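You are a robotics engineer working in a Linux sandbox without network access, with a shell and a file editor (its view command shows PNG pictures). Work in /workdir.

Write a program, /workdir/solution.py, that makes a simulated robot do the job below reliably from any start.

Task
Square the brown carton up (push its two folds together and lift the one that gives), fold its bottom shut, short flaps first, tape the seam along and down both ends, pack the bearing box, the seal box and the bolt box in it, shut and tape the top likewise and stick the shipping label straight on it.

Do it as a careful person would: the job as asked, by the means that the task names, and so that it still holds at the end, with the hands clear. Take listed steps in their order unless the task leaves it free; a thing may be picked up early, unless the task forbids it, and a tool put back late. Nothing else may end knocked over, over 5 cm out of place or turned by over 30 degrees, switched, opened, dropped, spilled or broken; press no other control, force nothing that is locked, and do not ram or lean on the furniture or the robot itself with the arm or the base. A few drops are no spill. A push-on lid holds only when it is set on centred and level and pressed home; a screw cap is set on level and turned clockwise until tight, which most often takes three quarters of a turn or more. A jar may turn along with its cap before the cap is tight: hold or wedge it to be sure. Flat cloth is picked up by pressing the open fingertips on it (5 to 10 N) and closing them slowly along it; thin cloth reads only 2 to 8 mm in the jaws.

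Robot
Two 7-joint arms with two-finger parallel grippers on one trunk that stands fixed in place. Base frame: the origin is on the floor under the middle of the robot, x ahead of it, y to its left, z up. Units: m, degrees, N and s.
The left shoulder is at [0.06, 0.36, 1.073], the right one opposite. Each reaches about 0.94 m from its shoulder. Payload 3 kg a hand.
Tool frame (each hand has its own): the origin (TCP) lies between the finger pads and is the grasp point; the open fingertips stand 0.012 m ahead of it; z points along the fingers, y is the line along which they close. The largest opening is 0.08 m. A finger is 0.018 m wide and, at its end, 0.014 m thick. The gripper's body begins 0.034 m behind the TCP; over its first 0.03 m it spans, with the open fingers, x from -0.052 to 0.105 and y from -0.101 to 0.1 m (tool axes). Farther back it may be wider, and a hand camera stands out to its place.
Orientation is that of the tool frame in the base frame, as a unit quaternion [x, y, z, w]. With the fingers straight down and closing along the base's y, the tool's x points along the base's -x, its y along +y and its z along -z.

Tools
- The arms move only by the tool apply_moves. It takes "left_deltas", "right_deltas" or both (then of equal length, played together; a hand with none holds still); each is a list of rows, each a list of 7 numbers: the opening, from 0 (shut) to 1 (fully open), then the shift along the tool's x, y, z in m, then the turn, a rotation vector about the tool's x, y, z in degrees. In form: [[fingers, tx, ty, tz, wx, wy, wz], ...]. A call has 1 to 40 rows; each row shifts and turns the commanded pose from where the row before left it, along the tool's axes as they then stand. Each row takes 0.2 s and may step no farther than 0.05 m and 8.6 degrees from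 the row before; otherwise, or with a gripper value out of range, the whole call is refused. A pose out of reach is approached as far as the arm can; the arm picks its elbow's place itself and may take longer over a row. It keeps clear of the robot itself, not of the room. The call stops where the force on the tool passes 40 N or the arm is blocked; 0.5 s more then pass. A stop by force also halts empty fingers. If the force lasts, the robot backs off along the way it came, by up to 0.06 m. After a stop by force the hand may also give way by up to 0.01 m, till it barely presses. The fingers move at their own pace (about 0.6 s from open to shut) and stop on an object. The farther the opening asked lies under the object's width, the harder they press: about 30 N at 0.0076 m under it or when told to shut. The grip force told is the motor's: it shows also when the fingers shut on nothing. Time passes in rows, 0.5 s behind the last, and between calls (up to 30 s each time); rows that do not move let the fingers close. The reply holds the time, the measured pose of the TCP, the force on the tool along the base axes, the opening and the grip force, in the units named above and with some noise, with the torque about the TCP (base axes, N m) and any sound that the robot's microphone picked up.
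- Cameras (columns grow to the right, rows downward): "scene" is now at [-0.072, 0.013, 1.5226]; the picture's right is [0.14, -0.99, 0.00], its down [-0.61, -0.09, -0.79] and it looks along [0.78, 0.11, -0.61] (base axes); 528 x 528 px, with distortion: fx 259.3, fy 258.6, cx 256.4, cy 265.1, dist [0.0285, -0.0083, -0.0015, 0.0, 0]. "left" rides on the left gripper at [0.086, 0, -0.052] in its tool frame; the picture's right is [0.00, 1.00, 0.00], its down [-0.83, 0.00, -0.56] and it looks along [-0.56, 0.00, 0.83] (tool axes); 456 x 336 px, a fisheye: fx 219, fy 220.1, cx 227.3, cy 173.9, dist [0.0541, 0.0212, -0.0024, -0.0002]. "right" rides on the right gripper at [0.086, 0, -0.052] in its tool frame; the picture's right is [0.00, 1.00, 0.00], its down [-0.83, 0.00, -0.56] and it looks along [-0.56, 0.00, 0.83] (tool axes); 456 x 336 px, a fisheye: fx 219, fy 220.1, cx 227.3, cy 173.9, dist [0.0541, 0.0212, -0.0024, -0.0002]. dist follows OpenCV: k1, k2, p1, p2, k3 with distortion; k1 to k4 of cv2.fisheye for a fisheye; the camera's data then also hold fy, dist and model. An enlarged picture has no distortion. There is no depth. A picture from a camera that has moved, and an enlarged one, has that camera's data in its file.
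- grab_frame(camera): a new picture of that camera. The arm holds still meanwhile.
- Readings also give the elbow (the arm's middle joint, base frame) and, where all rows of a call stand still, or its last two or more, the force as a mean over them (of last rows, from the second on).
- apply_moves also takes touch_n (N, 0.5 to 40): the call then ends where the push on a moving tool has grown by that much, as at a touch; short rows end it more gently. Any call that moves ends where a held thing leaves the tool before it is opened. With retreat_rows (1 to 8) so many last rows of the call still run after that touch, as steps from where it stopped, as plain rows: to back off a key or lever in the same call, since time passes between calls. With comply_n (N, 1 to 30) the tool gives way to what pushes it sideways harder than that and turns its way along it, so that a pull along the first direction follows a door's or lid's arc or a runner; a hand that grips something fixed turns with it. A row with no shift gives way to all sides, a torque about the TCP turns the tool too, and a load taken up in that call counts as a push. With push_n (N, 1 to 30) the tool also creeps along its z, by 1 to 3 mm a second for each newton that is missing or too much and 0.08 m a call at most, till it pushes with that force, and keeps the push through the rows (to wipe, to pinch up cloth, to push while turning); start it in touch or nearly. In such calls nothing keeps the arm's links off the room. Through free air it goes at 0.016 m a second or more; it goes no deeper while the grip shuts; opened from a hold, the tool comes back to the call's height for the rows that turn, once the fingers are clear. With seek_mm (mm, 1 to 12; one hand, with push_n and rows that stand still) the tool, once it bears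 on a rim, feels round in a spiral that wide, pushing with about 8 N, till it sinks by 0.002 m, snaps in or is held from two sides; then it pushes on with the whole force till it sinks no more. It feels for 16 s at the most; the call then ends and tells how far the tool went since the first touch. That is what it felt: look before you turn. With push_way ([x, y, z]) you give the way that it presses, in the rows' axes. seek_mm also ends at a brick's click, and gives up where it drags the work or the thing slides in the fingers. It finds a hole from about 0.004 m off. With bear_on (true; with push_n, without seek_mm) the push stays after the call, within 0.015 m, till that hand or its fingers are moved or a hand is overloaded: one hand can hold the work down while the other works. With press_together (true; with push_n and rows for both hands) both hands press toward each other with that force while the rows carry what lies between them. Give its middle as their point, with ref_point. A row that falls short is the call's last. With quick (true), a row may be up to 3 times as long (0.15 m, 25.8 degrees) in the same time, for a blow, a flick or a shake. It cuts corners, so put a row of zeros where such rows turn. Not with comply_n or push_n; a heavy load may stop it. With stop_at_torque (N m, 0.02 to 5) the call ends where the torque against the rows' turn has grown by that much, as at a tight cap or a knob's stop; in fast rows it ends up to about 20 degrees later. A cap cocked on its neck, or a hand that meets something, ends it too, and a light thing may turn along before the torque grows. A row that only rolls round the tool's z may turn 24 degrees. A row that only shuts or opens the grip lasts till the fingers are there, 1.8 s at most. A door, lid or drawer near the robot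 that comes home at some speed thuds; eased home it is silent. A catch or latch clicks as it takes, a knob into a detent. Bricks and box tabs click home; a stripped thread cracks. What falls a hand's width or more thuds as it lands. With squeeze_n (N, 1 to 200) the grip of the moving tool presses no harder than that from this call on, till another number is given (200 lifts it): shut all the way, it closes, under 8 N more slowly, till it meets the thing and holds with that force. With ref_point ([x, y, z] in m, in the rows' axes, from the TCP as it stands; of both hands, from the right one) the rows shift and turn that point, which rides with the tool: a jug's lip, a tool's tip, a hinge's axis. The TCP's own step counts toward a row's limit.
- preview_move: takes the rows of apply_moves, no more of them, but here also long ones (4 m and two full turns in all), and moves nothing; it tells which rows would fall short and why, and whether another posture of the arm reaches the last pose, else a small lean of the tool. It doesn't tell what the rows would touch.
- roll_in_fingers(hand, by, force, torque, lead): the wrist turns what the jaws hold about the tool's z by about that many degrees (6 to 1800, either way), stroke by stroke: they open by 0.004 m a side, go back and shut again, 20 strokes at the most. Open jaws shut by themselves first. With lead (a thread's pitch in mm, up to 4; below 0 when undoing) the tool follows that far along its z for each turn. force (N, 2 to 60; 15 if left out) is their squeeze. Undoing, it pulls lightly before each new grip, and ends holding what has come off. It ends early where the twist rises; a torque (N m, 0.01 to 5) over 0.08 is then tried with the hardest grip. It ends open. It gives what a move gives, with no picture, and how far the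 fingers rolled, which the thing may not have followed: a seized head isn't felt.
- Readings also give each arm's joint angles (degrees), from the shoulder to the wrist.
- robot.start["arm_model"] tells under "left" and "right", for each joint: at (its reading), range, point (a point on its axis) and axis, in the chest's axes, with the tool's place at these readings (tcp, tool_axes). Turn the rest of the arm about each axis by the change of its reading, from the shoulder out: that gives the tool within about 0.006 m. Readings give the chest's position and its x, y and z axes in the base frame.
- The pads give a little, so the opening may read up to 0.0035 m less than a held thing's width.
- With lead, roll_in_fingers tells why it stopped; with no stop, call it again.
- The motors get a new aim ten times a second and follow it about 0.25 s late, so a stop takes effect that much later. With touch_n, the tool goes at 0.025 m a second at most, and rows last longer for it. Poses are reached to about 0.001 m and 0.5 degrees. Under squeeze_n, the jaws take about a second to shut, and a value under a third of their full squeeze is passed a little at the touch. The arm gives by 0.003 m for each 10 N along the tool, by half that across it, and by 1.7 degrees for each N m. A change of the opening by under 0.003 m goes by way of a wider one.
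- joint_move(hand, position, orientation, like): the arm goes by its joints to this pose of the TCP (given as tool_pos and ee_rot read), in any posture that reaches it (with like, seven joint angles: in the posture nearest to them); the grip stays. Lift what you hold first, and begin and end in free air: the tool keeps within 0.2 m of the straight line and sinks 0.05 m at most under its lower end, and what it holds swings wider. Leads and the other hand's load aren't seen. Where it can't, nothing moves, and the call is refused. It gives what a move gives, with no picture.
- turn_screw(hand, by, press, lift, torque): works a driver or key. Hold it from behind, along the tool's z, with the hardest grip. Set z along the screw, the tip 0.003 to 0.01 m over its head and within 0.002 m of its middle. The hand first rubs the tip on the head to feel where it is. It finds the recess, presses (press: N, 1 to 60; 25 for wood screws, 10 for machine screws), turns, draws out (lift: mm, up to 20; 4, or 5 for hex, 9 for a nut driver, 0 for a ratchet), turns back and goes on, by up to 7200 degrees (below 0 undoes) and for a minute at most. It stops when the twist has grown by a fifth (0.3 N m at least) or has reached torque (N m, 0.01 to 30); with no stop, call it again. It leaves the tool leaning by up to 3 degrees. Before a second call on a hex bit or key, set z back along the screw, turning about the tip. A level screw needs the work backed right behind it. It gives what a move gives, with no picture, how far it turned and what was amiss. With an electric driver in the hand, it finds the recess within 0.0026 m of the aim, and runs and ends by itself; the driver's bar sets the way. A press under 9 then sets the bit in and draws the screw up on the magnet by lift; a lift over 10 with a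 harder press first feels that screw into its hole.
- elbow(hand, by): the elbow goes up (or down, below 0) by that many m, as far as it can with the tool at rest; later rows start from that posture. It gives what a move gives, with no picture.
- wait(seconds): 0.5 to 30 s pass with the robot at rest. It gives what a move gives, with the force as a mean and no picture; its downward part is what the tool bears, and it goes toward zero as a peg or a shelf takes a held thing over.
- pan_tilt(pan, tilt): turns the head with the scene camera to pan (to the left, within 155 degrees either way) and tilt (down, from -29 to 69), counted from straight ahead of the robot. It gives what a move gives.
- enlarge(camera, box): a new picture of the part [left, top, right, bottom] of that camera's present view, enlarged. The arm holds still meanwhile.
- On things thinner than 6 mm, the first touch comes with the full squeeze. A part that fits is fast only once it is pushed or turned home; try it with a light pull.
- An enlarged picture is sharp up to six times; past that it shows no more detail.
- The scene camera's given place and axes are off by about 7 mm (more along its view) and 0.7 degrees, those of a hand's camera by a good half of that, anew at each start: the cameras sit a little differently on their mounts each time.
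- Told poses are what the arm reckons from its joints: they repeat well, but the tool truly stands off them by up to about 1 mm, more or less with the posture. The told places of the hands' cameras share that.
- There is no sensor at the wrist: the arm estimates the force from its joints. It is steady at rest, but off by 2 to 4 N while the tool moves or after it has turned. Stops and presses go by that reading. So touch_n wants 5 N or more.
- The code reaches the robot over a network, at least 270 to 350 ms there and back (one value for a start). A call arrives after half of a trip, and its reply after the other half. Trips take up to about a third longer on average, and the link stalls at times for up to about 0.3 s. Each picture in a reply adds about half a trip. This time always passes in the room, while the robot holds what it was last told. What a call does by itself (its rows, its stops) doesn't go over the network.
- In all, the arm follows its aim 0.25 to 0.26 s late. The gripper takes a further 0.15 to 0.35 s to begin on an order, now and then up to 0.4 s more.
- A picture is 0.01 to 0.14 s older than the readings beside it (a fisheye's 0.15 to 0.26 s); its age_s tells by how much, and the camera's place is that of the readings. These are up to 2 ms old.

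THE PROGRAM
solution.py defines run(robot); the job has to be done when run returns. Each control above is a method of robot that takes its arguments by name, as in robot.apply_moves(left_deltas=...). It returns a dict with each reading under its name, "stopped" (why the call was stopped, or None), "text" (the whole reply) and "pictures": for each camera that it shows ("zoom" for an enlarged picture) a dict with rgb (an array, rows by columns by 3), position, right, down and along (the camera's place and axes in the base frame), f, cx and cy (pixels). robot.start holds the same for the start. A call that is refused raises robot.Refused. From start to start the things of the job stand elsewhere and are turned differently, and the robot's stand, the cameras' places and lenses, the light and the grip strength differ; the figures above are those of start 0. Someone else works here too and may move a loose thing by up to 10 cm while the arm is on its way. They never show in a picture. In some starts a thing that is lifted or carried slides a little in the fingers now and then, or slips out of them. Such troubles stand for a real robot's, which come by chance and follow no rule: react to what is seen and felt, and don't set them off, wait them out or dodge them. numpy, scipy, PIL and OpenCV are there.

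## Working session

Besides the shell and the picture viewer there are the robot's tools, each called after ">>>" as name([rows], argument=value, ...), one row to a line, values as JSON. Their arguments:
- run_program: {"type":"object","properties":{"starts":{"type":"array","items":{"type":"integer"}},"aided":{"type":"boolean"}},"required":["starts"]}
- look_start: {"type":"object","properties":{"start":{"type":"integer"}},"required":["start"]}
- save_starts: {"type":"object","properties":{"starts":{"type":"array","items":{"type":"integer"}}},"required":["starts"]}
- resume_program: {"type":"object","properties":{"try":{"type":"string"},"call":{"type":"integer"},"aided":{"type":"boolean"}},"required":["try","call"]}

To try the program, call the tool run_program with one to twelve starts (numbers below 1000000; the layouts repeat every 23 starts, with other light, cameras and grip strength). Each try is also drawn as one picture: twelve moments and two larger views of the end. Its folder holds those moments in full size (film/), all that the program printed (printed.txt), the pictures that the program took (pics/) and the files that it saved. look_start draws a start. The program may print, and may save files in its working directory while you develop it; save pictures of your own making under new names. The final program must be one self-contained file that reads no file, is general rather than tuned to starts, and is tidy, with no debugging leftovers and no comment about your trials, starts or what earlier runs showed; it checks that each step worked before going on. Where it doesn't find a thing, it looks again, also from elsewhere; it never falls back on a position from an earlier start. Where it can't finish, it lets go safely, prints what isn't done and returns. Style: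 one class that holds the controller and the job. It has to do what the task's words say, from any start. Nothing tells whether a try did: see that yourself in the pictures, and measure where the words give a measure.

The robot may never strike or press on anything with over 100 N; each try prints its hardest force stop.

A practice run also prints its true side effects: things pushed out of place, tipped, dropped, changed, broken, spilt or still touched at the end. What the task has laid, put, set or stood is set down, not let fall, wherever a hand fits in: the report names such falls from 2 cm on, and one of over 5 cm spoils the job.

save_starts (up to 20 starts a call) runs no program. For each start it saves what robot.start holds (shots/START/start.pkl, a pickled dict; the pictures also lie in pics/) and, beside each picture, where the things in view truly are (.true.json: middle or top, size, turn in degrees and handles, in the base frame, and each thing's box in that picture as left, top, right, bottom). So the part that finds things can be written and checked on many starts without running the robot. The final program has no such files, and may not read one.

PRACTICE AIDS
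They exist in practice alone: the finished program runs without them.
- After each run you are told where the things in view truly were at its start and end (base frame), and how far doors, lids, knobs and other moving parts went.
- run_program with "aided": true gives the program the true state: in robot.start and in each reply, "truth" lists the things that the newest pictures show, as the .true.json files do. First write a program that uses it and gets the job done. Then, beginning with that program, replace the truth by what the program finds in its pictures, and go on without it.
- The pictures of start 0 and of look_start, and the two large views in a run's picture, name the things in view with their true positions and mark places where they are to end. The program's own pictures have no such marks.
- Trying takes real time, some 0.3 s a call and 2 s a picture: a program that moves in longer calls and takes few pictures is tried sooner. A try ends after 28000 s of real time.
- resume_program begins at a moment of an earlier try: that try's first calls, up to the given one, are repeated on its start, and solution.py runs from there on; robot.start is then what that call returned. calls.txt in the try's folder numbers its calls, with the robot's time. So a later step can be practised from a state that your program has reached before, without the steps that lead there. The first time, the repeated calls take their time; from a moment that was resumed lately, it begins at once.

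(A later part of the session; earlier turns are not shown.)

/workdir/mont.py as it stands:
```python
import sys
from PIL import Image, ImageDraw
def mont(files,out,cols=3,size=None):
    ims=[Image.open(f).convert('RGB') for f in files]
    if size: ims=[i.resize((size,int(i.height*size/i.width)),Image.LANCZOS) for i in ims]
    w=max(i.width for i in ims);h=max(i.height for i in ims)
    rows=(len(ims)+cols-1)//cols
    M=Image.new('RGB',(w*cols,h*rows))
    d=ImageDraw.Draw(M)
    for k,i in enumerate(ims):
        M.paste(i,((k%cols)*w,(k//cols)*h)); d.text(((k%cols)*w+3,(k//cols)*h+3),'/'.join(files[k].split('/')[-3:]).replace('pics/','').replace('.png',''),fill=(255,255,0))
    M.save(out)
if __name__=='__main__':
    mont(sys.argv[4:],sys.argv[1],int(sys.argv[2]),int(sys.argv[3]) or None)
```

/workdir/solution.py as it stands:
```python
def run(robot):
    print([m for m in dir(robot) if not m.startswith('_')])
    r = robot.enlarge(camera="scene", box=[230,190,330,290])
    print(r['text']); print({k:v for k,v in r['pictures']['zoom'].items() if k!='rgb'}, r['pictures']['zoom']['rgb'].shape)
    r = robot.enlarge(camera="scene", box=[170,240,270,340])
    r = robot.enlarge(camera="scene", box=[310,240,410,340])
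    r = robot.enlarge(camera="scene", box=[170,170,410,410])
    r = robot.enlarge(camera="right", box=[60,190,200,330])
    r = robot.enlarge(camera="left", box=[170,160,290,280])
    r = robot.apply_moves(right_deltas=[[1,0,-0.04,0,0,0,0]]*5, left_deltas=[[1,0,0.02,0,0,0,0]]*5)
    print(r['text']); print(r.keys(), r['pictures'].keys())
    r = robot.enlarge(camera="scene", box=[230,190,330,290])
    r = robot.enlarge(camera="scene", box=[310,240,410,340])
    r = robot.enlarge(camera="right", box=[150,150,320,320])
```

```bash
cd /workdir; cat > summ.py <<'EOF'
import json,pickle,sys
for s in range(23):
    T={}
    for c in ('scene','right','left'):
        try:
            for t in json.load(open(f'shots/{s}/pics/000_{c}.true.json'))['things']: T[t['name']]=t
        except Exception as e: pass
    st=pickle.load(open(f'shots/{s}/start.pkl','rb'))
    print('==',s,st['chest position'],st['left_tool_pos'],st['right_tool_pos'],st['head pan, tilt'])
    for n in sorted(T):
        t=T[n]
        if 'flap' in n or 'wall' in n: continue
        print('   ',n,t.get('centre',t.get('top')),t.get('size'),t.get('yaw'),t.get('foot_top_z'), t.get('handles',''))
EOF
python3 summ.py | head -150
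```

```text
== 0 [0.0, -0.0, 1.0731] [0.5403, 0.3276, 1.0446] [0.5091, -0.1327, 1.0021] [8.0, 37.8]
    bearing box [0.608, 0.341, 0.752] [0.056, 0.056, 0.024] -78.0 [0.74, 0.764] 
    bolt box [0.924, 0.163, 0.757] [0.085, 0.045, 0.034] -101.0 [0.74, 0.774] 
    brown carton [0.674, 0.072, 0.742] [0.21, 0.101, 0.004] -89.0 [0.74, 0.743] 
    brown carton inside [0.63, 0.071, 0.818] [0.198, 0.138] -89.0 None 
    label feeder [0.79, 0.331, 0.777] [0.12, 0.118, 0.075] -56.0 [0.74, 0.815] 
    seal box [0.603, 0.251, 0.75] [0.052, 0.052, 0.02] -85.0 [0.74, 0.76] 
    shipping label [0.768, 0.316, 0.815] [0.076, 0.114, 0.0] -56.0 [0.814, 0.816] 
== 1 [-0.0001, 0.0001, 1.073] [0.5279, 0.3451, 1.0299] [0.6553, -0.1424, 1.0533] [21.1, 52.6]
    bearing box [0.609, 0.339, 0.752] [0.056, 0.056, 0.024] -65.0 [0.74, 0.764] 
    blue tape gun [0.802, -0.325, 0.769] [0.307, 0.125, 0.058] 36.0 [0.74, 0.798] [[0.736, -0.394, 0.769]]
    bolt box [0.894, 0.222, 0.757] [0.085, 0.045, 0.034] -91.0 [0.74, 0.774] 
    brown carton [0.667, 0.076, 0.742] [0.21, 0.101, 0.004] -89.0 [0.74, 0.743] 
    brown carton inside [0.622, 0.076, 0.818] [0.198, 0.138] -89.0 None 
    label feeder [0.809, 0.378, 0.777] [0.12, 0.118, 0.075] -128.0 [0.74, 0.815] 
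    seal box [0.66, 0.25, 0.75] [0.052, 0.052, 0.02] -120.0 [0.74, 0.76] 
    shipping label [0.788, 0.394, 0.815] [0.076, 0.114, 0.0] -128.0 [0.814, 0.816] 
== 2 [-0.0, -0.0002, 1.073] [0.4088, 0.3244, 1.0454] [0.5517, -0.1575, 1.0699] [18.1, 40.5]
    bearing box [0.654, 0.356, 0.752] [0.056, 0.056, 0.024] -101.0 [0.74, 0.764] 
    bolt box [0.922, 0.173, 0.757] [0.085, 0.045, 0.034] -86.0 [0.74, 0.774] 
    brown carton inside [0.698, 0.035, 0.818] [0.198, 0.138] -102.0 None 
    seal box [0.601, 0.225, 0.75] [0.052, 0.052, 0.02] -121.0 [0.74, 0.76] 
    shipping label [0.788, 0.367, 0.815] [0.076, 0.114, 0.0] -62.0 [0.814, 0.816] 
== 3 [-0.0001, 0.0001, 1.073] [0.4171, 0.3201, 1.0645] [0.5442, -0.101, 0.9807] [12.7, 45.3]
    bearing box [0.669, 0.358, 0.752] [0.056, 0.056, 0.024] -86.0 [0.74, 0.764] 
    blue tape gun [0.781, -0.34, 0.769] [0.307, 0.125, 0.058] 10.0 [0.74, 0.798] [[0.692, -0.372, 0.769]]
    bolt box [0.901, 0.151, 0.757] [0.085, 0.045, 0.034] -84.0 [0.74, 0.774] 
    brown carton inside [0.631, 0.051, 0.818] [0.198, 0.138] -98.0 None 
    seal box [0.623, 0.212, 0.75] [0.052, 0.052, 0.02] -89.0 [0.74, 0.76] 
    shipping label [0.76, 0.255, 0.815] [0.076, 0.114, 0.0] -98.0 [0.814, 0.816] 
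== 4 [0.0001, 0.0001, 1.073] [0.5329, 0.336, 1.0551] [0.4829, -0.0546, 1.0212] [7.6, 41.2]
    bearing box [0.713, 0.386, 0.752] [0.056, 0.056, 0.024] -73.0 [0.74, 0.764] 
    bolt box [0.897, 0.248, 0.757] [0.085, 0.045, 0.034] -80.0 [0.74, 0.774] 
    brown carton [0.643, 0.066, 0.742] [0.21, 0.101, 0.004] -90.0 [0.74, 0.743] 
    brown carton inside [0.599, 0.065, 0.818] [0.198, 0.138] -90.0 None 
    label feeder [0.775, 0.263, 0.777] [0.12, 0.118, 0.075] -100.0 [0.74, 0.815] 
    seal box [0.637, 0.227, 0.75] [0.052, 0.052, 0.02] -79.0 [0.74, 0.76] 
    shipping label [0.749, 0.268, 0.815] [0.076, 0.114, 0.0] -100.0 [0.814, 0.816] 
== 5 [-0.0, 0.0, 1.0731] [0.516, 0.438, 0.9826] [0.4083, -0.0434, 1.0606] [11.9, 42.2]
    bearing box [0.779, 0.391, 0.752] [0.056, 0.056, 0.024] -92.0 [0.74, 0.764] 
    bolt box [0.908, 0.168, 0.757] [0.085, 0.045, 0.034] -105.0 [0.74, 0.774] 
    brown carton [0.667, 0.054, 0.742] [0.21, 0.101, 0.004] -71.0 [0.74, 0.743] 
    brown carton inside [0.625, 0.04, 0.818] [0.198, 0.138] -71.0 None 
    seal box [0.748, 0.278, 0.75] [0.052, 0.052, 0.02] -64.0 [0.74, 0.76] 
    shipping label [0.917, 0.313, 0.815] [0.076, 0.114, 0.0] -101.0 [0.814, 0.816] 
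== 6 [0.0001, 0.0002, 1.0729] [0.5815, 0.3263, 1.0657] [0.4808, -0.0655, 1.0058] [13.1, 45.1]
    bearing box [0.671, 0.323, 0.752] [0.056, 0.056, 0.024] -65.0 [0.74, 0.764] 
    bolt box [0.917, 0.19, 0.757] [0.085, 0.045, 0.034] -104.0 [0.74, 0.774] 
    brown carton [0.667, 0.03, 0.742] [0.21, 0.101, 0.004] -77.0 [0.74, 0.743] 
    brown carton inside [0.624, 0.019, 0.818] [0.198, 0.138] -77.0 None 
    label feeder [0.813, 0.39, 0.777] [0.12, 0.118, 0.075] -85.0 [0.74, 0.815] 
    seal box [0.788, 0.245, 0.75] [0.052, 0.052, 0.02] -123.0 [0.74, 0.76] 
    shipping label [0.787, 0.388, 0.815] [0.076, 0.114, 0.0] -85.0 [0.814, 0.816] 
== 7 [0.0, 0.0, 1.0729] [0.4957, 0.2814, 1.0835] [0.5744, -0.1953, 1.0282] [9.3, 35.4]
    bearing box [0.659, 0.329, 0.752] [0.056, 0.056, 0.024] -95.0 [0.74, 0.764] 
    blue tape gun [0.81, -0.353, 0.769] [0.307, 0.125, 0.058] 2.0 [0.74, 0.798] [[0.717, -0.373, 0.769]]
    bolt box [0.922, 0.164, 0.757] [0.085, 0.045, 0.034] -95.0 [0.74, 0.774] 
    brown carton inside [0.68, 0.029, 0.818] [0.198, 0.138] -94.0 None 
    label feeder [0.777, 0.276, 0.777] [0.12, 0.118, 0.075] -81.0 [0.74, 0.815] 
    seal box [0.658, 0.219, 0.75] [0.052, 0.052, 0.02] -99.0 [0.74, 0.76] 
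    shipping label [0.751, 0.272, 0.815] [0.076, 0.114, 0.0] -81.0 [0.814, 0.816] 
== 8 [0.0001, 0.0, 1.0729] [0.56, 0.3319, 1.0622] [0.5051, -0.1079, 0.9851] [7.2, 34.9]
    bearing box [0.65, 0.34, 0.752] [0.056, 0.056, 0.024] -93.0 [0.74, 0.764] 
    blue tape gun [0.754, -0.356, 0.769] [0.307, 0.125, 0.058] 10.0 [0.74, 0.798] [[0.665, -0.389, 0.769]]
    bolt box [0.91, 0.175, 0.757] [0.085, 0.045, 0.034] -93.0 [0.74, 0.774] 
    brown carton [0.73, 0.06, 0.742] [0.21, 0.101, 0.004] -90.0 [0.74, 0.743] 
    brown carton inside [0.685, 0.06, 0.818] [0.198, 0.138] -90.0 None 
    label feeder [0.841, 0.335, 0.777] [0.12, 0.118, 0.075] -90.0 [0.74, 0.815] 
    seal box [0.66, 0.24, 0.75] [0.052, 0.052, 0.02] -86.0 [0.74, 0.76] 
    shipping label [0.815, 0.335, 0.815] [0.076, 0.114, 0.0] -90.0 [0.814, 0.816] 
== 9 [0.0, -0.0, 1.0731] [0.4347, 0.3612, 1.0284] [0.5204, -0.0667, 0.9841] [15.6, 32.0]
    bearing box [0.65, 0.34, 0.752] [0.056, 0.056, 0.024] -93.0 [0.74, 0.764] 
    blue tape gun [0.754, -0.356, 0.769] [0.307, 0.125, 0.058] 10.0 [0.74, 0.798] [[0.665, -0.389, 0.769]]
    bolt box [0.91, 0.175, 0.757] [0.085, 0.045, 0.034] -93.0 [0.74, 0.774] 
    brown carton inside [0.685, 0.06, 0.818] [0.198, 0.138] -90.0 None 
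    seal box [0.66, 0.24, 0.75] [0.052, 0.052, 0.02] -86.0 [0.74, 0.76] 
    shipping label [0.815, 0.335, 0.815] [0.076, 0.114, 0.0] -90.0 [0.814, 0.816] 
== 10 [0.0, 0.0, 1.0732] [0.481, 0.3889, 0.9899] [0.6109, -0.1276, 1.0207] [14.0, 44.2]
    bearing box [0.65, 0.34, 0.752] [0.056, 0.056, 0.024] -93.0 [0.74, 0.764] 
    blue tape gun [0.754, -0.356, 0.769] [0.307, 0.125, 0.058] 10.0 [0.74, 0.798] [[0.665, -0.389, 0.769]]
    bolt box [0.91, 0.175, 0.757] [0.085, 0.045, 0.034] -93.0 [0.74, 0.774] 
    brown carton [0.73, 0.06, 0.742] [0.21, 0.101, 0.004] -90.0 [0.74, 0.743] 
    brown carton inside [0.685, 0.06, 0.818] [0.198, 0.138] -90.0 None 
    label feeder [0.841, 0.335, 0.777] [0.12, 0.118, 0.075] -90.0 [0.74, 0.815] 
    seal box [0.66, 0.24, 0.75] [0.052, 0.052, 0.02] -86.0 [0.74, 0.76] 
    shipping label [0.815, 0.335, 0.815] [0.076, 0.114, 0.0] -90.0 [0.814, 0.816] 
== 11 [0.0, -0.0001, 1.073] [0.4422, 0.3367, 1.0825] [0.6139, -0.1702, 1.0126] [16.7, 42.3]
    bearing box [0.65, 0.34, 0.752] [0.056, 0.056, 0.024] -93.0 [0.74, 0.764] 
    blue tape gun [0.754, -0.356, 0.769] [0.307, 0.125, 0.058] 10.0 [0.74, 0.798] [[0.665, -0.389, 0.769]]
    bolt box [0.91, 0.175, 0.757] [0.085, 0.045, 0.034] -93.0 [0.74, 0.774] 
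    brown carton inside [0.685, 0.06, 0.818] [0.198, 0.138] -90.0 None 
    seal box [0.66, 0.24, 0.75] [0.052, 0.052, 0.02] -86.0 [0.74, 0.76] 
    shipping label [0.815, 0.335, 0.815] [0.076, 0.114, 0.0] -90.0 [0.814, 0.816] 
== 12 [0.0001, 0.0001, 1.0731] [0.503, 0.4087, 0.9979] [0.4815, -0.0578, 0.9857] [20.3, 31.6]
    bearing box [0.65, 0.34, 0.752] [0.056, 0.056, 0.024] -93.0 [0.74, 0.764] 
    bolt box [0.91, 0.175, 0.757] [0.085, 0.045, 0.034] -93.0 [0.74, 0.774] 
    brown carton [0.73, 0.06, 0.742] [0.21, 0.101, 0.004] -90.0 [0.74, 0.743] 
    brown carton inside [0.685, 0.06, 0.818] [0.198, 0.138] -90.0 None 
    label feeder [0.841, 0.335, 0.777] [0.12, 0.118, 0.075] -90.0 [0.74, 0.815] 
    seal box [0.66, 0.24, 0.75] [0.052, 0.052, 0.02] -86.0 [0.74, 0.76] 
    shipping label [0.815, 0.335, 0.815] [0.076, 0.114, 0.0] -90.0 [0.814, 0.816] 
== 13 [-0.0, 0.0, 1.073] [0.4411, 0.3583, 1.0559] [0.481, -0.0597, 0.9799] [0.4, 30.4]
    bearing box [0.65, 0.34, 0.752] [0.056, 0.056, 0.024] -93.0 [0.74, 0.764] 
    bolt box [0.91, 0.175, 0.757] [0.085, 0.045, 0.034] -93.0 [0.74, 0.774] 
    brown carton inside [0.685, 0.06, 0.818] [0.198, 0.138] -90.0 None 
    seal box [0.66, 0.24, 0.75] [0.052, 0.052, 0.02] -86.0 [0.74, 0.76] 
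    shipping label [0.815, 0.335, 0.815] [0.076, 0.114, 0.0] -90.0 [0.814, 0.816] 
== 14 [0.0002, 0.0001, 1.0729] [0.5677, 0.3923, 1.0436] [0.4799, -0.0707, 1.0158] [15.4, 45.9]
    bearing box [0.65, 0.34, 0.752] [0.056, 0.056, 0.024] -93.0 [0.74, 0.764] 
    bolt box [0.91, 0.175, 0.757] [0.085, 0.045, 0.034] -93.0 [0.74, 0.774] 
    brown carton [0.73, 0.06, 0.742] [0.21, 0.101, 0.004] -90.0 [0.74, 0.743] 
    brown carton inside [0.685, 0.06, 0.818] [0.198, 0.138] -90.0 None 
    label feeder [0.841, 0.335, 0.777] [0.12, 0.118, 0.075] -90.0 [0.74, 0.815] 
    seal box [0.66, 0.24, 0.75] [0.052, 0.052, 0.02] -86.0 [0.74, 0.76] 
    shipping label [0.815, 0.335, 0.815] [0.076, 0.114, 0.0] -90.0 [0.814, 0.816] 
== 15 [0.0001, 0.0001, 1.073] [0.4384, 0.3213, 1.0346] [0.5987, -0.1066, 1.0811] [-1.7, 32.5]
    bearing box [0.65, 0.34, 0.752] [0.056, 0.056, 0.024] -93.0 [0.74, 0.764] 
    blue tape gun [0.754, -0.356, 0.769] [0.307, 0.125, 0.058] 10.0 [0.74, 0.798] [[0.665, -0.389, 0.769]]
    bolt box [0.91, 0.175, 0.757] [0.085, 0.045, 0.034] -93.0 [0.74, 0.774] 
    brown carton inside [0.685, 0.06, 0.818] [0.198, 0.138] -90.0 None 
    seal box [0.66, 0.24, 0.75] [0.052, 0.052, 0.02] -86.0 [0.74, 0.76] 
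    shipping label [0.815, 0.335, 0.815] [0.076, 0.114, 0.0] -90.0 [0.814, 0.816] 
== 16 [0.0001, -0.0, 1.073] [0.4557, 0.2607, 1.0491] [0.5055, -0.1463, 1.0442] [13.3, 42.7]
    bearing box [0.65, 0.34, 0.752] [0.056, 0.056, 0.024] -93.0 [0.74, 0.764] 
    blue tape gun [0.754, -0.356, 0.769] [0.307, 0.125, 0.058] 10.0 [0.74, 0.798] [[0.665, -0.389, 0.769]]
    bolt box [0.91, 0.175, 0.757] [0.085, 0.045, 0.034] -93.0 [0.74, 0.774] 
    brown carton inside [0.685, 0.06, 0.818] [0.198, 0.138] -90.0 None 
    seal box [0.66, 0.24, 0.75] [0.052, 0.052, 0.02] -86.0 [0.74, 0.76] 
    shipping label [0.815, 0.335, 0.815] [0.076, 0.114, 0.0] -90.0 [0.814, 0.816] 
== 17 [0.0, 0.0003, 1.073] [0.5597, 0.3485, 1.0163] [0.5115, -0.1484, 1.0671] [6.0, 49.2]
    bearing box [0.65, 0.34, 0.752] [0.056, 0.056, 0.024] -93.0 [0.74, 0.764] 
    blue tape gun [0.754, -0.356, 0.769] [0.307, 0.125, 0.058] 10.0 [0.74, 0.798] [[0.665, -0.389, 0.769]]
    bolt box [0.91, 0.175, 0.757] [0.085, 0.045, 0.034] -93.0 [0.74, 0.774] 
    brown carton [0.73, 0.06, 0.742] [0.21, 0.101, 0.004] -90.0 [0.74, 0.743] 
    brown carton inside [0.685, 0.06, 0.818] [0.198, 0.138] -90.0 None 
    label feeder [0.841, 0.335, 0.777] [0.12, 0.118, 0.075] -90.0 [0.74, 0.815] 
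    seal box [0.66, 0.24, 0.75] [0.052, 0.052, 0.02] -86.0 [0.74, 0.76] 
    shipping label [0.815, 0.335, 0.815] [0.076, 0.114, 0.0] -90.0 [0.814, 0.816] 
== 18 [-0.0001, 0.0, 1.073] [0.5683, 0.3833, 1.0608] [0.4076, -0.0519, 1.0675] [1.1, 51.5]
    bearing box [0.65, 0.34, 0.752] [0.056, 0.056, 0.024] -93.0 [0.74, 0.764] 
    bolt box [0.91, 0.175, 0.757] [0.085, 0.045, 0.034] -93.0 [0.74, 0.774] 
    brown carton [0.73, 0.06, 0.742] [0.21, 0.101, 0.004] -90.0 [0.74, 0.743] 
    brown carton inside [0.685, 0.06, 0.818] [0.198, 0.138] -90.0 None 
    label feeder [0.841, 0.335, 0.777] [0.12, 0.118, 0.075] -90.0 [0.74, 0.815] 
    seal box [0.66, 0.24, 0.75] [0.052, 0.052, 0.02] -86.0 [0.74, 0.76] 
    shipping label [0.815, 0.335, 0.815] [0.076, 0.114, 0.0] -90.0 [0.814, 0.816] 
== 19 [-0.0001, 0.0001, 1.073] [0.4301, 0.292, 1.0707] [0.4053, -0.063, 1.0648] [16.3, 38.4]
    bearing box [0.65, 0.34, 0.752] [0.056, 0.056, 0.024] -93.0 [0.74, 0.764] 
    bolt box [0.91, 0.175, 0.757] [0.085, 0.045, 0.034] -93.0 [0.74, 0.774] 
    brown carton inside [0.685, 0.06, 0.818] [0.198, 0.138] -90.0 None 
```

```bash
cd /workdir; python3 - <<'EOF'
import pickle,numpy as np,cv2
from PIL import Image
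ims=[]
for s in range(12):
    st=pickle.load(open(f'shots/{s}/start.pkl','rb'))
    p=st['pictures']['scene']
    d=np.array([0.72,0.0,0.74])-p['position']
    u=p['cx']+p['f']*d@p['right']/(d@p['along']); v=p['cy']+p['f']*d@p['down']/(d@p['along'])
    u=int(u);v=int(v)
    im=Image.fromarray(p['rgb']).crop((u-135,v-90,u+135,v+70)).resize((540,320),Image.LANCZOS)
    ims.append(np.array(im))
M=np.vstack([np.hstack(ims[i*3:i*3+3]) for i in range(4)])
Image.fromarray(M).save('/tmp/m.png')
EOF
```

```text
(no output)
```

View /tmp/m.png

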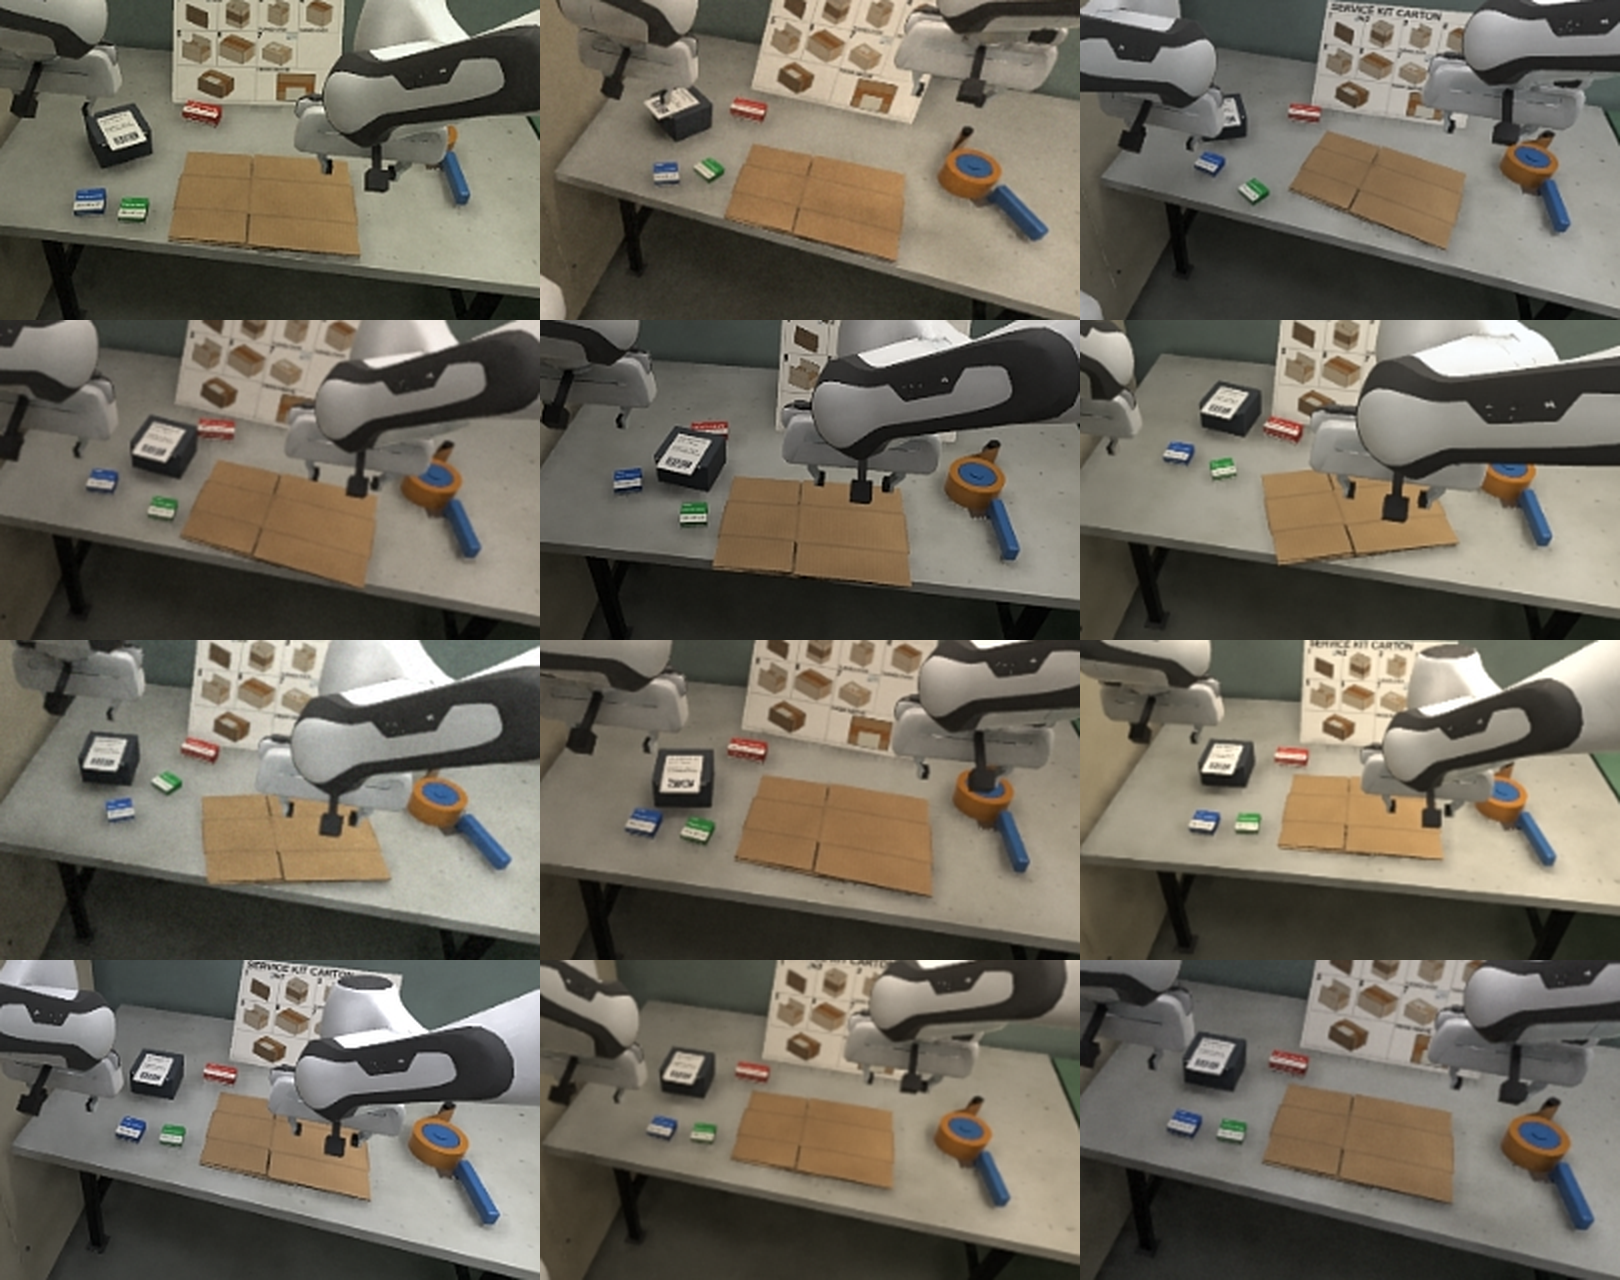

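```bash
cd /workdir; mkdir -p dev; cat > dev/lib.py <<'EOF'
import numpy as np, cv2, math, json, pickle
from scipy.spatial.transform import Rotation as Rot
np.set_printoptions(precision=4, suppress=True, linewidth=150)
A = lambda *a: np.array(a, float)
def unit(v): v=np.asarray(v,float); return v/np.linalg.norm(v)
def rot(axis,deg): return Rot.from_rotvec(unit(axis)*math.radians(deg)).as_matrix()
X,Y,Z=np.eye(3)
DOWN=np.array([[-1.,0,0],[0,1,0],[0,0,-1]])
def down(yaw=0): return rot(Z,yaw)@DOWN
def frame(z,y):
    z=unit(z); y=unit(np.asarray(y,float)-z*np.dot(y,z)); return np.column_stack([np.cross(y,z),y,z])
CAM_P=A(0.086,0,-0.052); CAM_R=np.column_stack([A(0,1,0),unit(A(-0.827,0,-0.562)),unit(A(-0.562,0,0.827))])
def cam_pose(eye,target,up):
    a=unit(np.asarray(target)-eye); d=unit(-np.asarray(up,float)+a*np.dot(up,a)); r=np.cross(d,a)
    R=np.column_stack([r,d,a])@CAM_R.T
    return np.asarray(eye)-R@CAM_P,R
class B:
    def __init__(s,robot):
        s.r=robot; s.last=robot.start; s.g={h:min(1,robot.start[h+'_opening']/0.08) for h in('left','right')}
        s.truth={}; s.upd(robot.start)
    def upd(s,r):
        if 'left_tool_pos' in r: s.last=r
        tr=r.get('truth')
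        if tr:
            for t in (tr['things'] if isinstance(tr,dict) else tr): s.truth[t['name']]=t
        return r
    def pose(s,h): return np.array(s.last[h+'_tool_pos']),Rot.from_quat(s.last[h+'_ee_rot']).as_matrix()
    def F(s,h): return np.array(s.last[h+'_force'])
    def path(s,start,goal,n):
        (p0,R0),(p1,R1)=start,goal
        w=Rot.from_matrix(R0.T@R1).as_rotvec()
        return [(p0+(p1-p0)*k/n,R0@Rot.from_rotvec(w*k/n).as_matrix()) for k in range(1,n+1)]
    def nsteps(s,a,b,v,w):
        return max(1,math.ceil(np.linalg.norm(b[0]-a[0])/v-1e-6),math.ceil(math.degrees(Rot.from_matrix(a[1].T@b[1]).magnitude())/w-1e-6))
    def play(s,paths,grips={},**kw):
        n=max(len(p) for p in paths.values()); 
        for h,g in grips.items():
            if g is not None: s.g[h]=g
        rows={}
        for h,P in paths.items():
            p,R=s.pose(h); rows[h]=[]
            for q,Q in list(P)+[P[-1]]*(n-len(P)):
                rows[h].append([float(s.g[h]),*map(float,R.T@(q-p)),*map(float,Rot.from_matrix(R.T@Q).as_rotvec(degrees=True))]); p,R=q,Q
        for i in range(0,n,40):
            r=s.upd(s.r.apply_moves(**{h+'_deltas':rows[h][i:i+40] for h in rows},**kw))
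            if r['stopped']: print('STOPPED',r['stopped']); break
        return r
    def go(s,left=None,right=None,v=0.04,w=8,gl=None,gr=None,**kw):
        way={h:(g if isinstance(g,list) else [g]) for h,g in(('left',left),('right',right)) if g is not None}
        cur={h:s.pose(h) for h in way}; paths={h:[] for h in way}
        for i in range(max(len(x) for x in way.values())):
            goal={}
            for h in way:
                g=way[h][min(i,len(way[h])-1)]
                goal[h]=(np.asarray(g[0],float),g[1]) if isinstance(g,tuple) else (np.asarray(g,float),cur[h][1])
            n=max(s.nsteps(cur[h],goal[h],v,w) for h in way)
            for h in way: paths[h]+=s.path(cur[h],goal[h],n)
            cur=goal
        return s.play(paths,{'left':gl,'right':gr},**kw)
    def grip(s,h,g,n=1,**kw):
        s.g[h]=g
        return s.upd(s.r.apply_moves(**{h+'_deltas':[[g,0,0,0,0,0,0]]*n},**kw))
    def jm(s,h,p,R,like=None):
        kw={'like':list(map(float,like))} if like is not None else {}
        return s.upd(s.r.joint_move(hand=h,position=list(map(float,p)),orientation=list(map(float,Rot.from_matrix(R).as_quat())),**kw))
    def project(s,pic,P):
        d=np.asarray(P,float)-pic['position']; x,y,z=d@pic['right'],d@pic['down'],d@pic['along']
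        if pic.get('model')=='fisheye':
            r=np.hypot(x,y); th=np.arctan2(r,z); k=pic['dist']; td=th*(1+k[0]*th**2+k[1]*th**4+k[2]*th**6+k[3]*th**8)
            a,b=x/r*td,y/r*td
        else:
            a,b=x/z,y/z
            if 'dist' in pic:
                k=pic['dist']; r2=a*a+b*b; f=1+k[0]*r2+k[1]*r2*r2
                a,b=a*f+2*k[2]*a*b+k[3]*(r2+2*a*a),b*f+k[2]*(r2+2*b*b)+2*k[3]*a*b
        return np.stack([pic['cx']+pic['f']*a,pic['cy']+pic.get('fy',pic['f'])*b],-1)
    def frame_(s,cam): return s.upd(s.r.grab_frame(camera=cam))['pictures'][cam]
    def zoom(s,cam,box): return s.upd(s.r.enlarge(camera=cam,box=[int(x) for x in box]))['pictures']['zoom']
    def scene_zoom(s,P,half=60):
        if not hasattr(s,'sc'): s.sc=s.r.start.get('pictures',{}).get('scene') or s.frame_('scene')
        u,v=s.project(s.sc,P); return s.zoom('scene',[u-half,v-half,u+half,v+half])
    def show(s,tag=''):
        L=s.last
        print(tag,'t',L['t'],*[f"| {h[0]} p{np.array(L[h+'_tool_pos'])} F{np.array(L[h+'_force'])} o{L[h+'_opening']}" for h in('left','right')])
    def carton(s):
        print('   ',{k.replace('brown carton ','').replace(' flap','').replace('bottom','b').replace('top','t'):t['now'] for k,t in sorted(s.truth.items()) if 'now' in t}, [s.truth.get('brown carton',{}).get(k) for k in('centre','yaw','tilt')])
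EOF
cat > mk.sh <<'EOF'
#!/bin/bash
cat /workdir/dev/lib.py "$@" > /workdir/solution.py; python3 -m py_compile /workdir/solution.py
EOF
chmod +x mk.sh
cat > dev/e1.py <<'EOF'
def run(robot):
    b=B(robot)
    G=A(0.77,-0.355,0.769)
    def look(eye,tgt,up,half=110):
        p,R=cam_pose(A(*eye),tgt,up)
        try: b.jm('right',p,R)
        except robot.Refused as e: print('refused',e); return
        b.upd(robot.wait(seconds=0.5))
        b.zoom('right',[227-half,174-half,227+half,174+half]); print(b.last['right_joint angles'])
    look((0.76,-0.355,1.10),G,-X,125)
    print(b.truth.get('blue tape gun'))
    look((0.80,-0.36,0.96),A(0.82,-0.36,0.77),-X,125)
    look((0.76,-0.58,0.87),A(0.80,-0.355,0.769),-Z,150)
    b.go(right=b.pose('right')[0]+A(0,0,0.15))
    look((0.78,-0.14,0.87),A(0.80,-0.355,0.769),-Z,150)
    b.go(right=b.pose('right')[0]+A(0,0,0.15))
    look((0.86,-0.20,0.86),A(0.88,-0.355,0.769),-Z,70)
    b.go(right=b.pose('right')[0]+A(0,0,0.15))
    look((0.66,-0.22,0.86),A(0.73,-0.345,0.769),-Z,70)
    b.go(right=b.pose('right')[0]+A(0,0,0.15))
    look((0.50,-0.16,0.84),A(0.62,-0.16,0.745),-Z,70)
    look((0.50,0.12,0.84),A(0.62,0.12,0.745),-Z,70)
    for k,t in b.truth.items(): print(t)
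EOF
./mk.sh dev/e1.py
```

```text
(no output)
```

>>> run_program(starts=[8], aided=true)

```text
start 8: the program ran to its end; ended at 36 s after 22 calls; force stops 0; side effects: none; picture: runs/004_start8/film.png
truly, at the start (base frame, m): brown carton middle [0.73, 0.06, 0.742], turned -90.0 degrees; bearing box middle [0.65, 0.34, 0.752], turned -93.0 degrees; brown carton inside top [0.685, 0.06, 0.818], turned -90.0 degrees; seal box middle [0.66, 0.24, 0.75], turned -86.0 degrees; bolt box middle [0.91, 0.175, 0.757], turned -93.0 degrees; shipping label middle [0.815, 0.335, 0.815], turned -90.0 degrees; brown carton back bottom flap middle [0.641, -0.09, 0.751], turned to 0.0 degrees (shut 90.0, open 0.0); brown carton back wall middle [0.73, -0.09, 0.751], turned to 178.0 degrees (shut 90.0, open 0.0); brown carton front bottom flap middle [0.641, 0.06, 0.742], turned to 0.0 degrees (shut 90.0, open 0.0); brown carton left bottom flap middle [0.645, 0.09, 0.748], turned to 0.0 degrees (shut 90.0, open 0.0); brown carton left wall middle [0.73, 0.09, 0.748], turned to 2.0 degrees (shut 90.0, open 0.0); brown carton back top flap middle [0.819, -0.09, 0.751], turned to 0.0 degrees (shut 90.0, open 0.0); label feeder middle [0.841, 0.335, 0.777], turned -90.0 degrees; blue tape gun middle [0.754, -0.356, 0.769], turned 10.0 degrees; brown carton front top flap middle [0.819, 0.06, 0.742], turned to 0.0 degrees (shut 90.0, open 0.0); brown carton left top flap middle [0.815, 0.09, 0.748], turned to 0.0 degrees (shut 90.0, open 0.0)
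truly, at the end (base frame, m): brown carton middle [0.73, 0.06, 0.742], turned -90.0 degrees; bearing box middle [0.65, 0.34, 0.752], turned -93.0 degrees; brown carton inside top [0.685, 0.06, 0.818], turned -90.0 degrees; seal box middle [0.66, 0.24, 0.75], turned -86.0 degrees; bolt box middle [0.91, 0.175, 0.757], turned -93.0 degrees; shipping label middle [0.815, 0.335, 0.815], turned -90.0 degrees; brown carton left bottom flap middle [0.645, 0.09, 0.748], turned to 0.0 degrees (shut 90.0, open 0.0); brown carton front bottom flap middle [0.641, 0.06, 0.742], turned to 0.0 degrees (shut 90.0, open 0.0); brown carton left wall middle [0.73, 0.09, 0.748], turned to 2.0 degrees (shut 90.0, open 0.0); brown carton back bottom flap middle [0.641, -0.09, 0.751], turned to 0.0 degrees (shut 90.0, open 0.0); brown carton left top flap middle [0.815, 0.09, 0.748], turned to 0.0 degrees (shut 90.0, open 0.0); brown carton front top flap middle [0.819, 0.06, 0.742], turned to 0.0 degrees (shut 90.0, open 0.0); brown carton right bottom flap middle [0.645, -0.12, 0.744], turned to -0.0 degrees (shut 90.0, open 0.0); brown carton back wall middle [0.73, -0.09, 0.751], turned to 178.0 degrees (shut 90.0, open 0.0); brown carton back top flap middle [0.819, -0.09, 0.751], turned to 0.0 degrees (shut 90.0, open 0.0); label feeder middle [0.841, 0.335, 0.777], turned -90.0 degrees
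truly, parts that move: brown carton back bottom flap turns from 90 (shut) to 0 (open) degrees: 0 at the start, 0 to 0 on the way, 0 at the end; brown carton back wall turns from 90 (shut) to 0 (open) degrees: 178 at the start, 178 to 178 on the way, 178 at the end; brown carton front bottom flap turns from 90 (shut) to 0 (open) degrees: 0 at the start, 0 to 0 on the way, 0 at the end; brown carton left bottom flap turns from 90 (shut) to 0 (open) degrees: 0 at the start, 0 to 0 on the way, 0 at the end; brown carton left wall turns from 90 (shut) to 0 (open) degrees: 2 at the start, 2 to 2 on the way, 2 at the end; brown carton back top flap turns from 90 (shut) to 0 (open) degrees: 0 at the start, 0 to 0 on the way, 0 at the end; brown carton front top flap turns from 90 (shut) to 0 (open) degrees: 0 at the start, 0 to 0 on the way, 0 at the end; brown carton left top flap turns from 90 (shut) to 0 (open) degrees: 0 at the start, 0 to 0 on the way, 0 at the end
.751], 'handles': [[0.611, -0.124, 0.751]], 'moves': 'turns', 'axis': [0.0, -1.0, 0.0], 'pivot': [0.679, -0.09, 0.751], 'now': 0.0, 'shut_open': [90.0, 0.0]}
{'name': 'brown carton back wall', 'centre': [0.73, -0.09, 0.751], 'moves': 'turns', 'axis': [-1.0, 0.0, 0.0], 'pivot': [0.73, -0.195, 0.749], 'now': 178.0, 'shut_open': [90.0, 0.0]}
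{'name': 'brown carton front bottom flap', 'centre': [0.641, 0.06, 0.742], 'handles': [[0.611, 0.094, 0.742]], 'moves': 'turns', 'axis': [0.0, 1.0, 0.0], 'pivot': [0.679, 0.06, 0.742], 'now': 0.0, 'shut_open': [90.0, 0.0]}
{'name': 'brown carton left bottom flap', 'centre': [0.645, 0.09, 0.748], 'handles': [[0.615, 0.066, 0.749]], 'moves': 'turns', 'axis': [0.0, -1.0, 0.03], 'pivot': [0.683, 0.09, 0.748], 'now': 0.0, 'shut_open': [90.0, 0.0]}
{'name': 'brown carton left wall', 'centre': [0.73, 0.09, 0.748], 'moves': 'turns', 'axis': [-1.0, 0.0, 0.0], 'pivot': [0.73, 0.015, 0.749], 'now': 2.0, 'shut_open': [90.0, 0.0]}
{'name': 'brown carton back top flap', 'centre': [0.819, -0.09, 0.751], 'handles': [[0.849, -0.09, 0.751]], 'moves': 'turns', 'axis': [0.0, 1.0, 0.0], 'pivot': [0.781, -0.09, 0.751], 'now': 0.0, 'shut_open': [90.0, 0.0]}
{'name': 'label feeder', 'centre': [0.841, 0.335, 0.777], 'size': [0.12, 0.118, 0.075], 'yaw': -90.0, 'tilt': 0, 'foot_top_z': [0.74, 0.815]}
{'name': 'blue tape gun', 'centre': [0.754, -0.356, 0.769], 'size': [0.307, 0.125, 0.058], 'yaw': 10.0, 'tilt': 0, 'foot_top_z': [0.74, 0.798], 'handles': [[0.665, -0.389, 0.769]]}
{'name': 'brown carton front top flap', 'centre': [0.819, 0.06, 0.742], 'handles': [[0.849, 0.06, 0.742]], 'moves': 'turns', 'axis': [0.0, -1.0, 0.0], 'pivot': [0.781, 0.06, 0.742], 'now': 0.0, 'shut_open': [90.0, 0.0]}
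{'name': 'brown carton left top flap', 'centre': [0.815, 0.09, 0.748], 'handles': [[0.845, 0.09, 0.748]], 'moves': 'turns', 'axis': [0.0, 1.0, -0.03], 'pivot': [0.777, 0.09, 0.748], 'now': 0.0, 'shut_open': [90.0, 0.0]}
{'name': 'brown carton right wall', 'centre': [0.73, -0.12, 0.744], 'moves': 'turns', 'axis': [-1.0, 0.0, 0.0], 'pivot': [0.73, -0.045, 0.743], 'now': 2.0, 'shut_open': [90.0, 0.0]}
{'name': 'brown carton right bottom flap', 'centre': [0.645, -0.12, 0.744], 'handles': [[0.615, -0.096, 0.744]], 'moves': 'turns', 'axis': [0.0, 1.0, -0.03], 'pivot': [0.683, -0.12, 0.744], 'now': -0.0, 'shut_open': [90.0, 0.0]}
{'name': 'leaflet', 'centre': [1.099, -0.045, 0.873], 'size': [0.42, 0.193, 0.265], 'yaw': -90.0, 'tilt': 0, 'foot_top_z': [0.74, 1.005]}
```

```bash
cd /workdir/runs/004_start8; head -12 printed.txt | cut -c1-200; python3 ../../mont.py /tmp/m.png 3 0 pics/*zoom.png; ls pics
```

```text
refused it found no way there; nothing moved
{'name': 'blue tape gun', 'centre': [0.754, -0.356, 0.769], 'size': [0.307, 0.125, 0.058], 'yaw': 10.0, 'tilt': 0, 'foot_top_z': [0.74, 0.798], 'handles': [[0.665, -0.389, 0.769]]}
refused it found no way there; nothing moved
[-54.1, 66.4, 57.0, 77.6, -21.9, 60.0, -87.0]
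[22.5, 52.7, -9.8, 70.3, -24.8, 65.7, 112.7]
refused it found no way there; nothing moved
[37.0, 37.6, -31.0, 110.7, -8.2, 29.2, 80.6]
[18.0, 27.0, -0.9, 129.8, -35.2, 8.3, 51.4]
[51.0, 45.2, -9.3, 95.4, -12.3, 27.9, 55.6]
{'name': 'brown carton', 'centre': [0.73, 0.06, 0.742], 'size': [0.21, 0.101, 0.004], 'yaw': -90.0, 'tilt': 0, 'foot_top_z': [0.74, 0.743]}
{'name': 'bearing box', 'centre': [0.65, 0.34, 0.752], 'size': [0.056, 0.056, 0.024], 'yaw': -93.0, 'tilt': 0, 'foot_top_z': [0.74, 0.764]}
{'name': 'brown carton inside', 'top': [0.685, 0.06, 0.818], 'size': [0.198, 0.138], 'yaw': -90.0}
000_left.json
000_left.png
000_right.json
000_right.png
000_scene.json
000_scene.png
006_zoom.json
006_zoom.png
011_zoom.json
011_zoom.png
018_zoom.json
018_zoom.png
024_zoom.json
024_zoom.png
027_zoom.json
027_zoom.png
```

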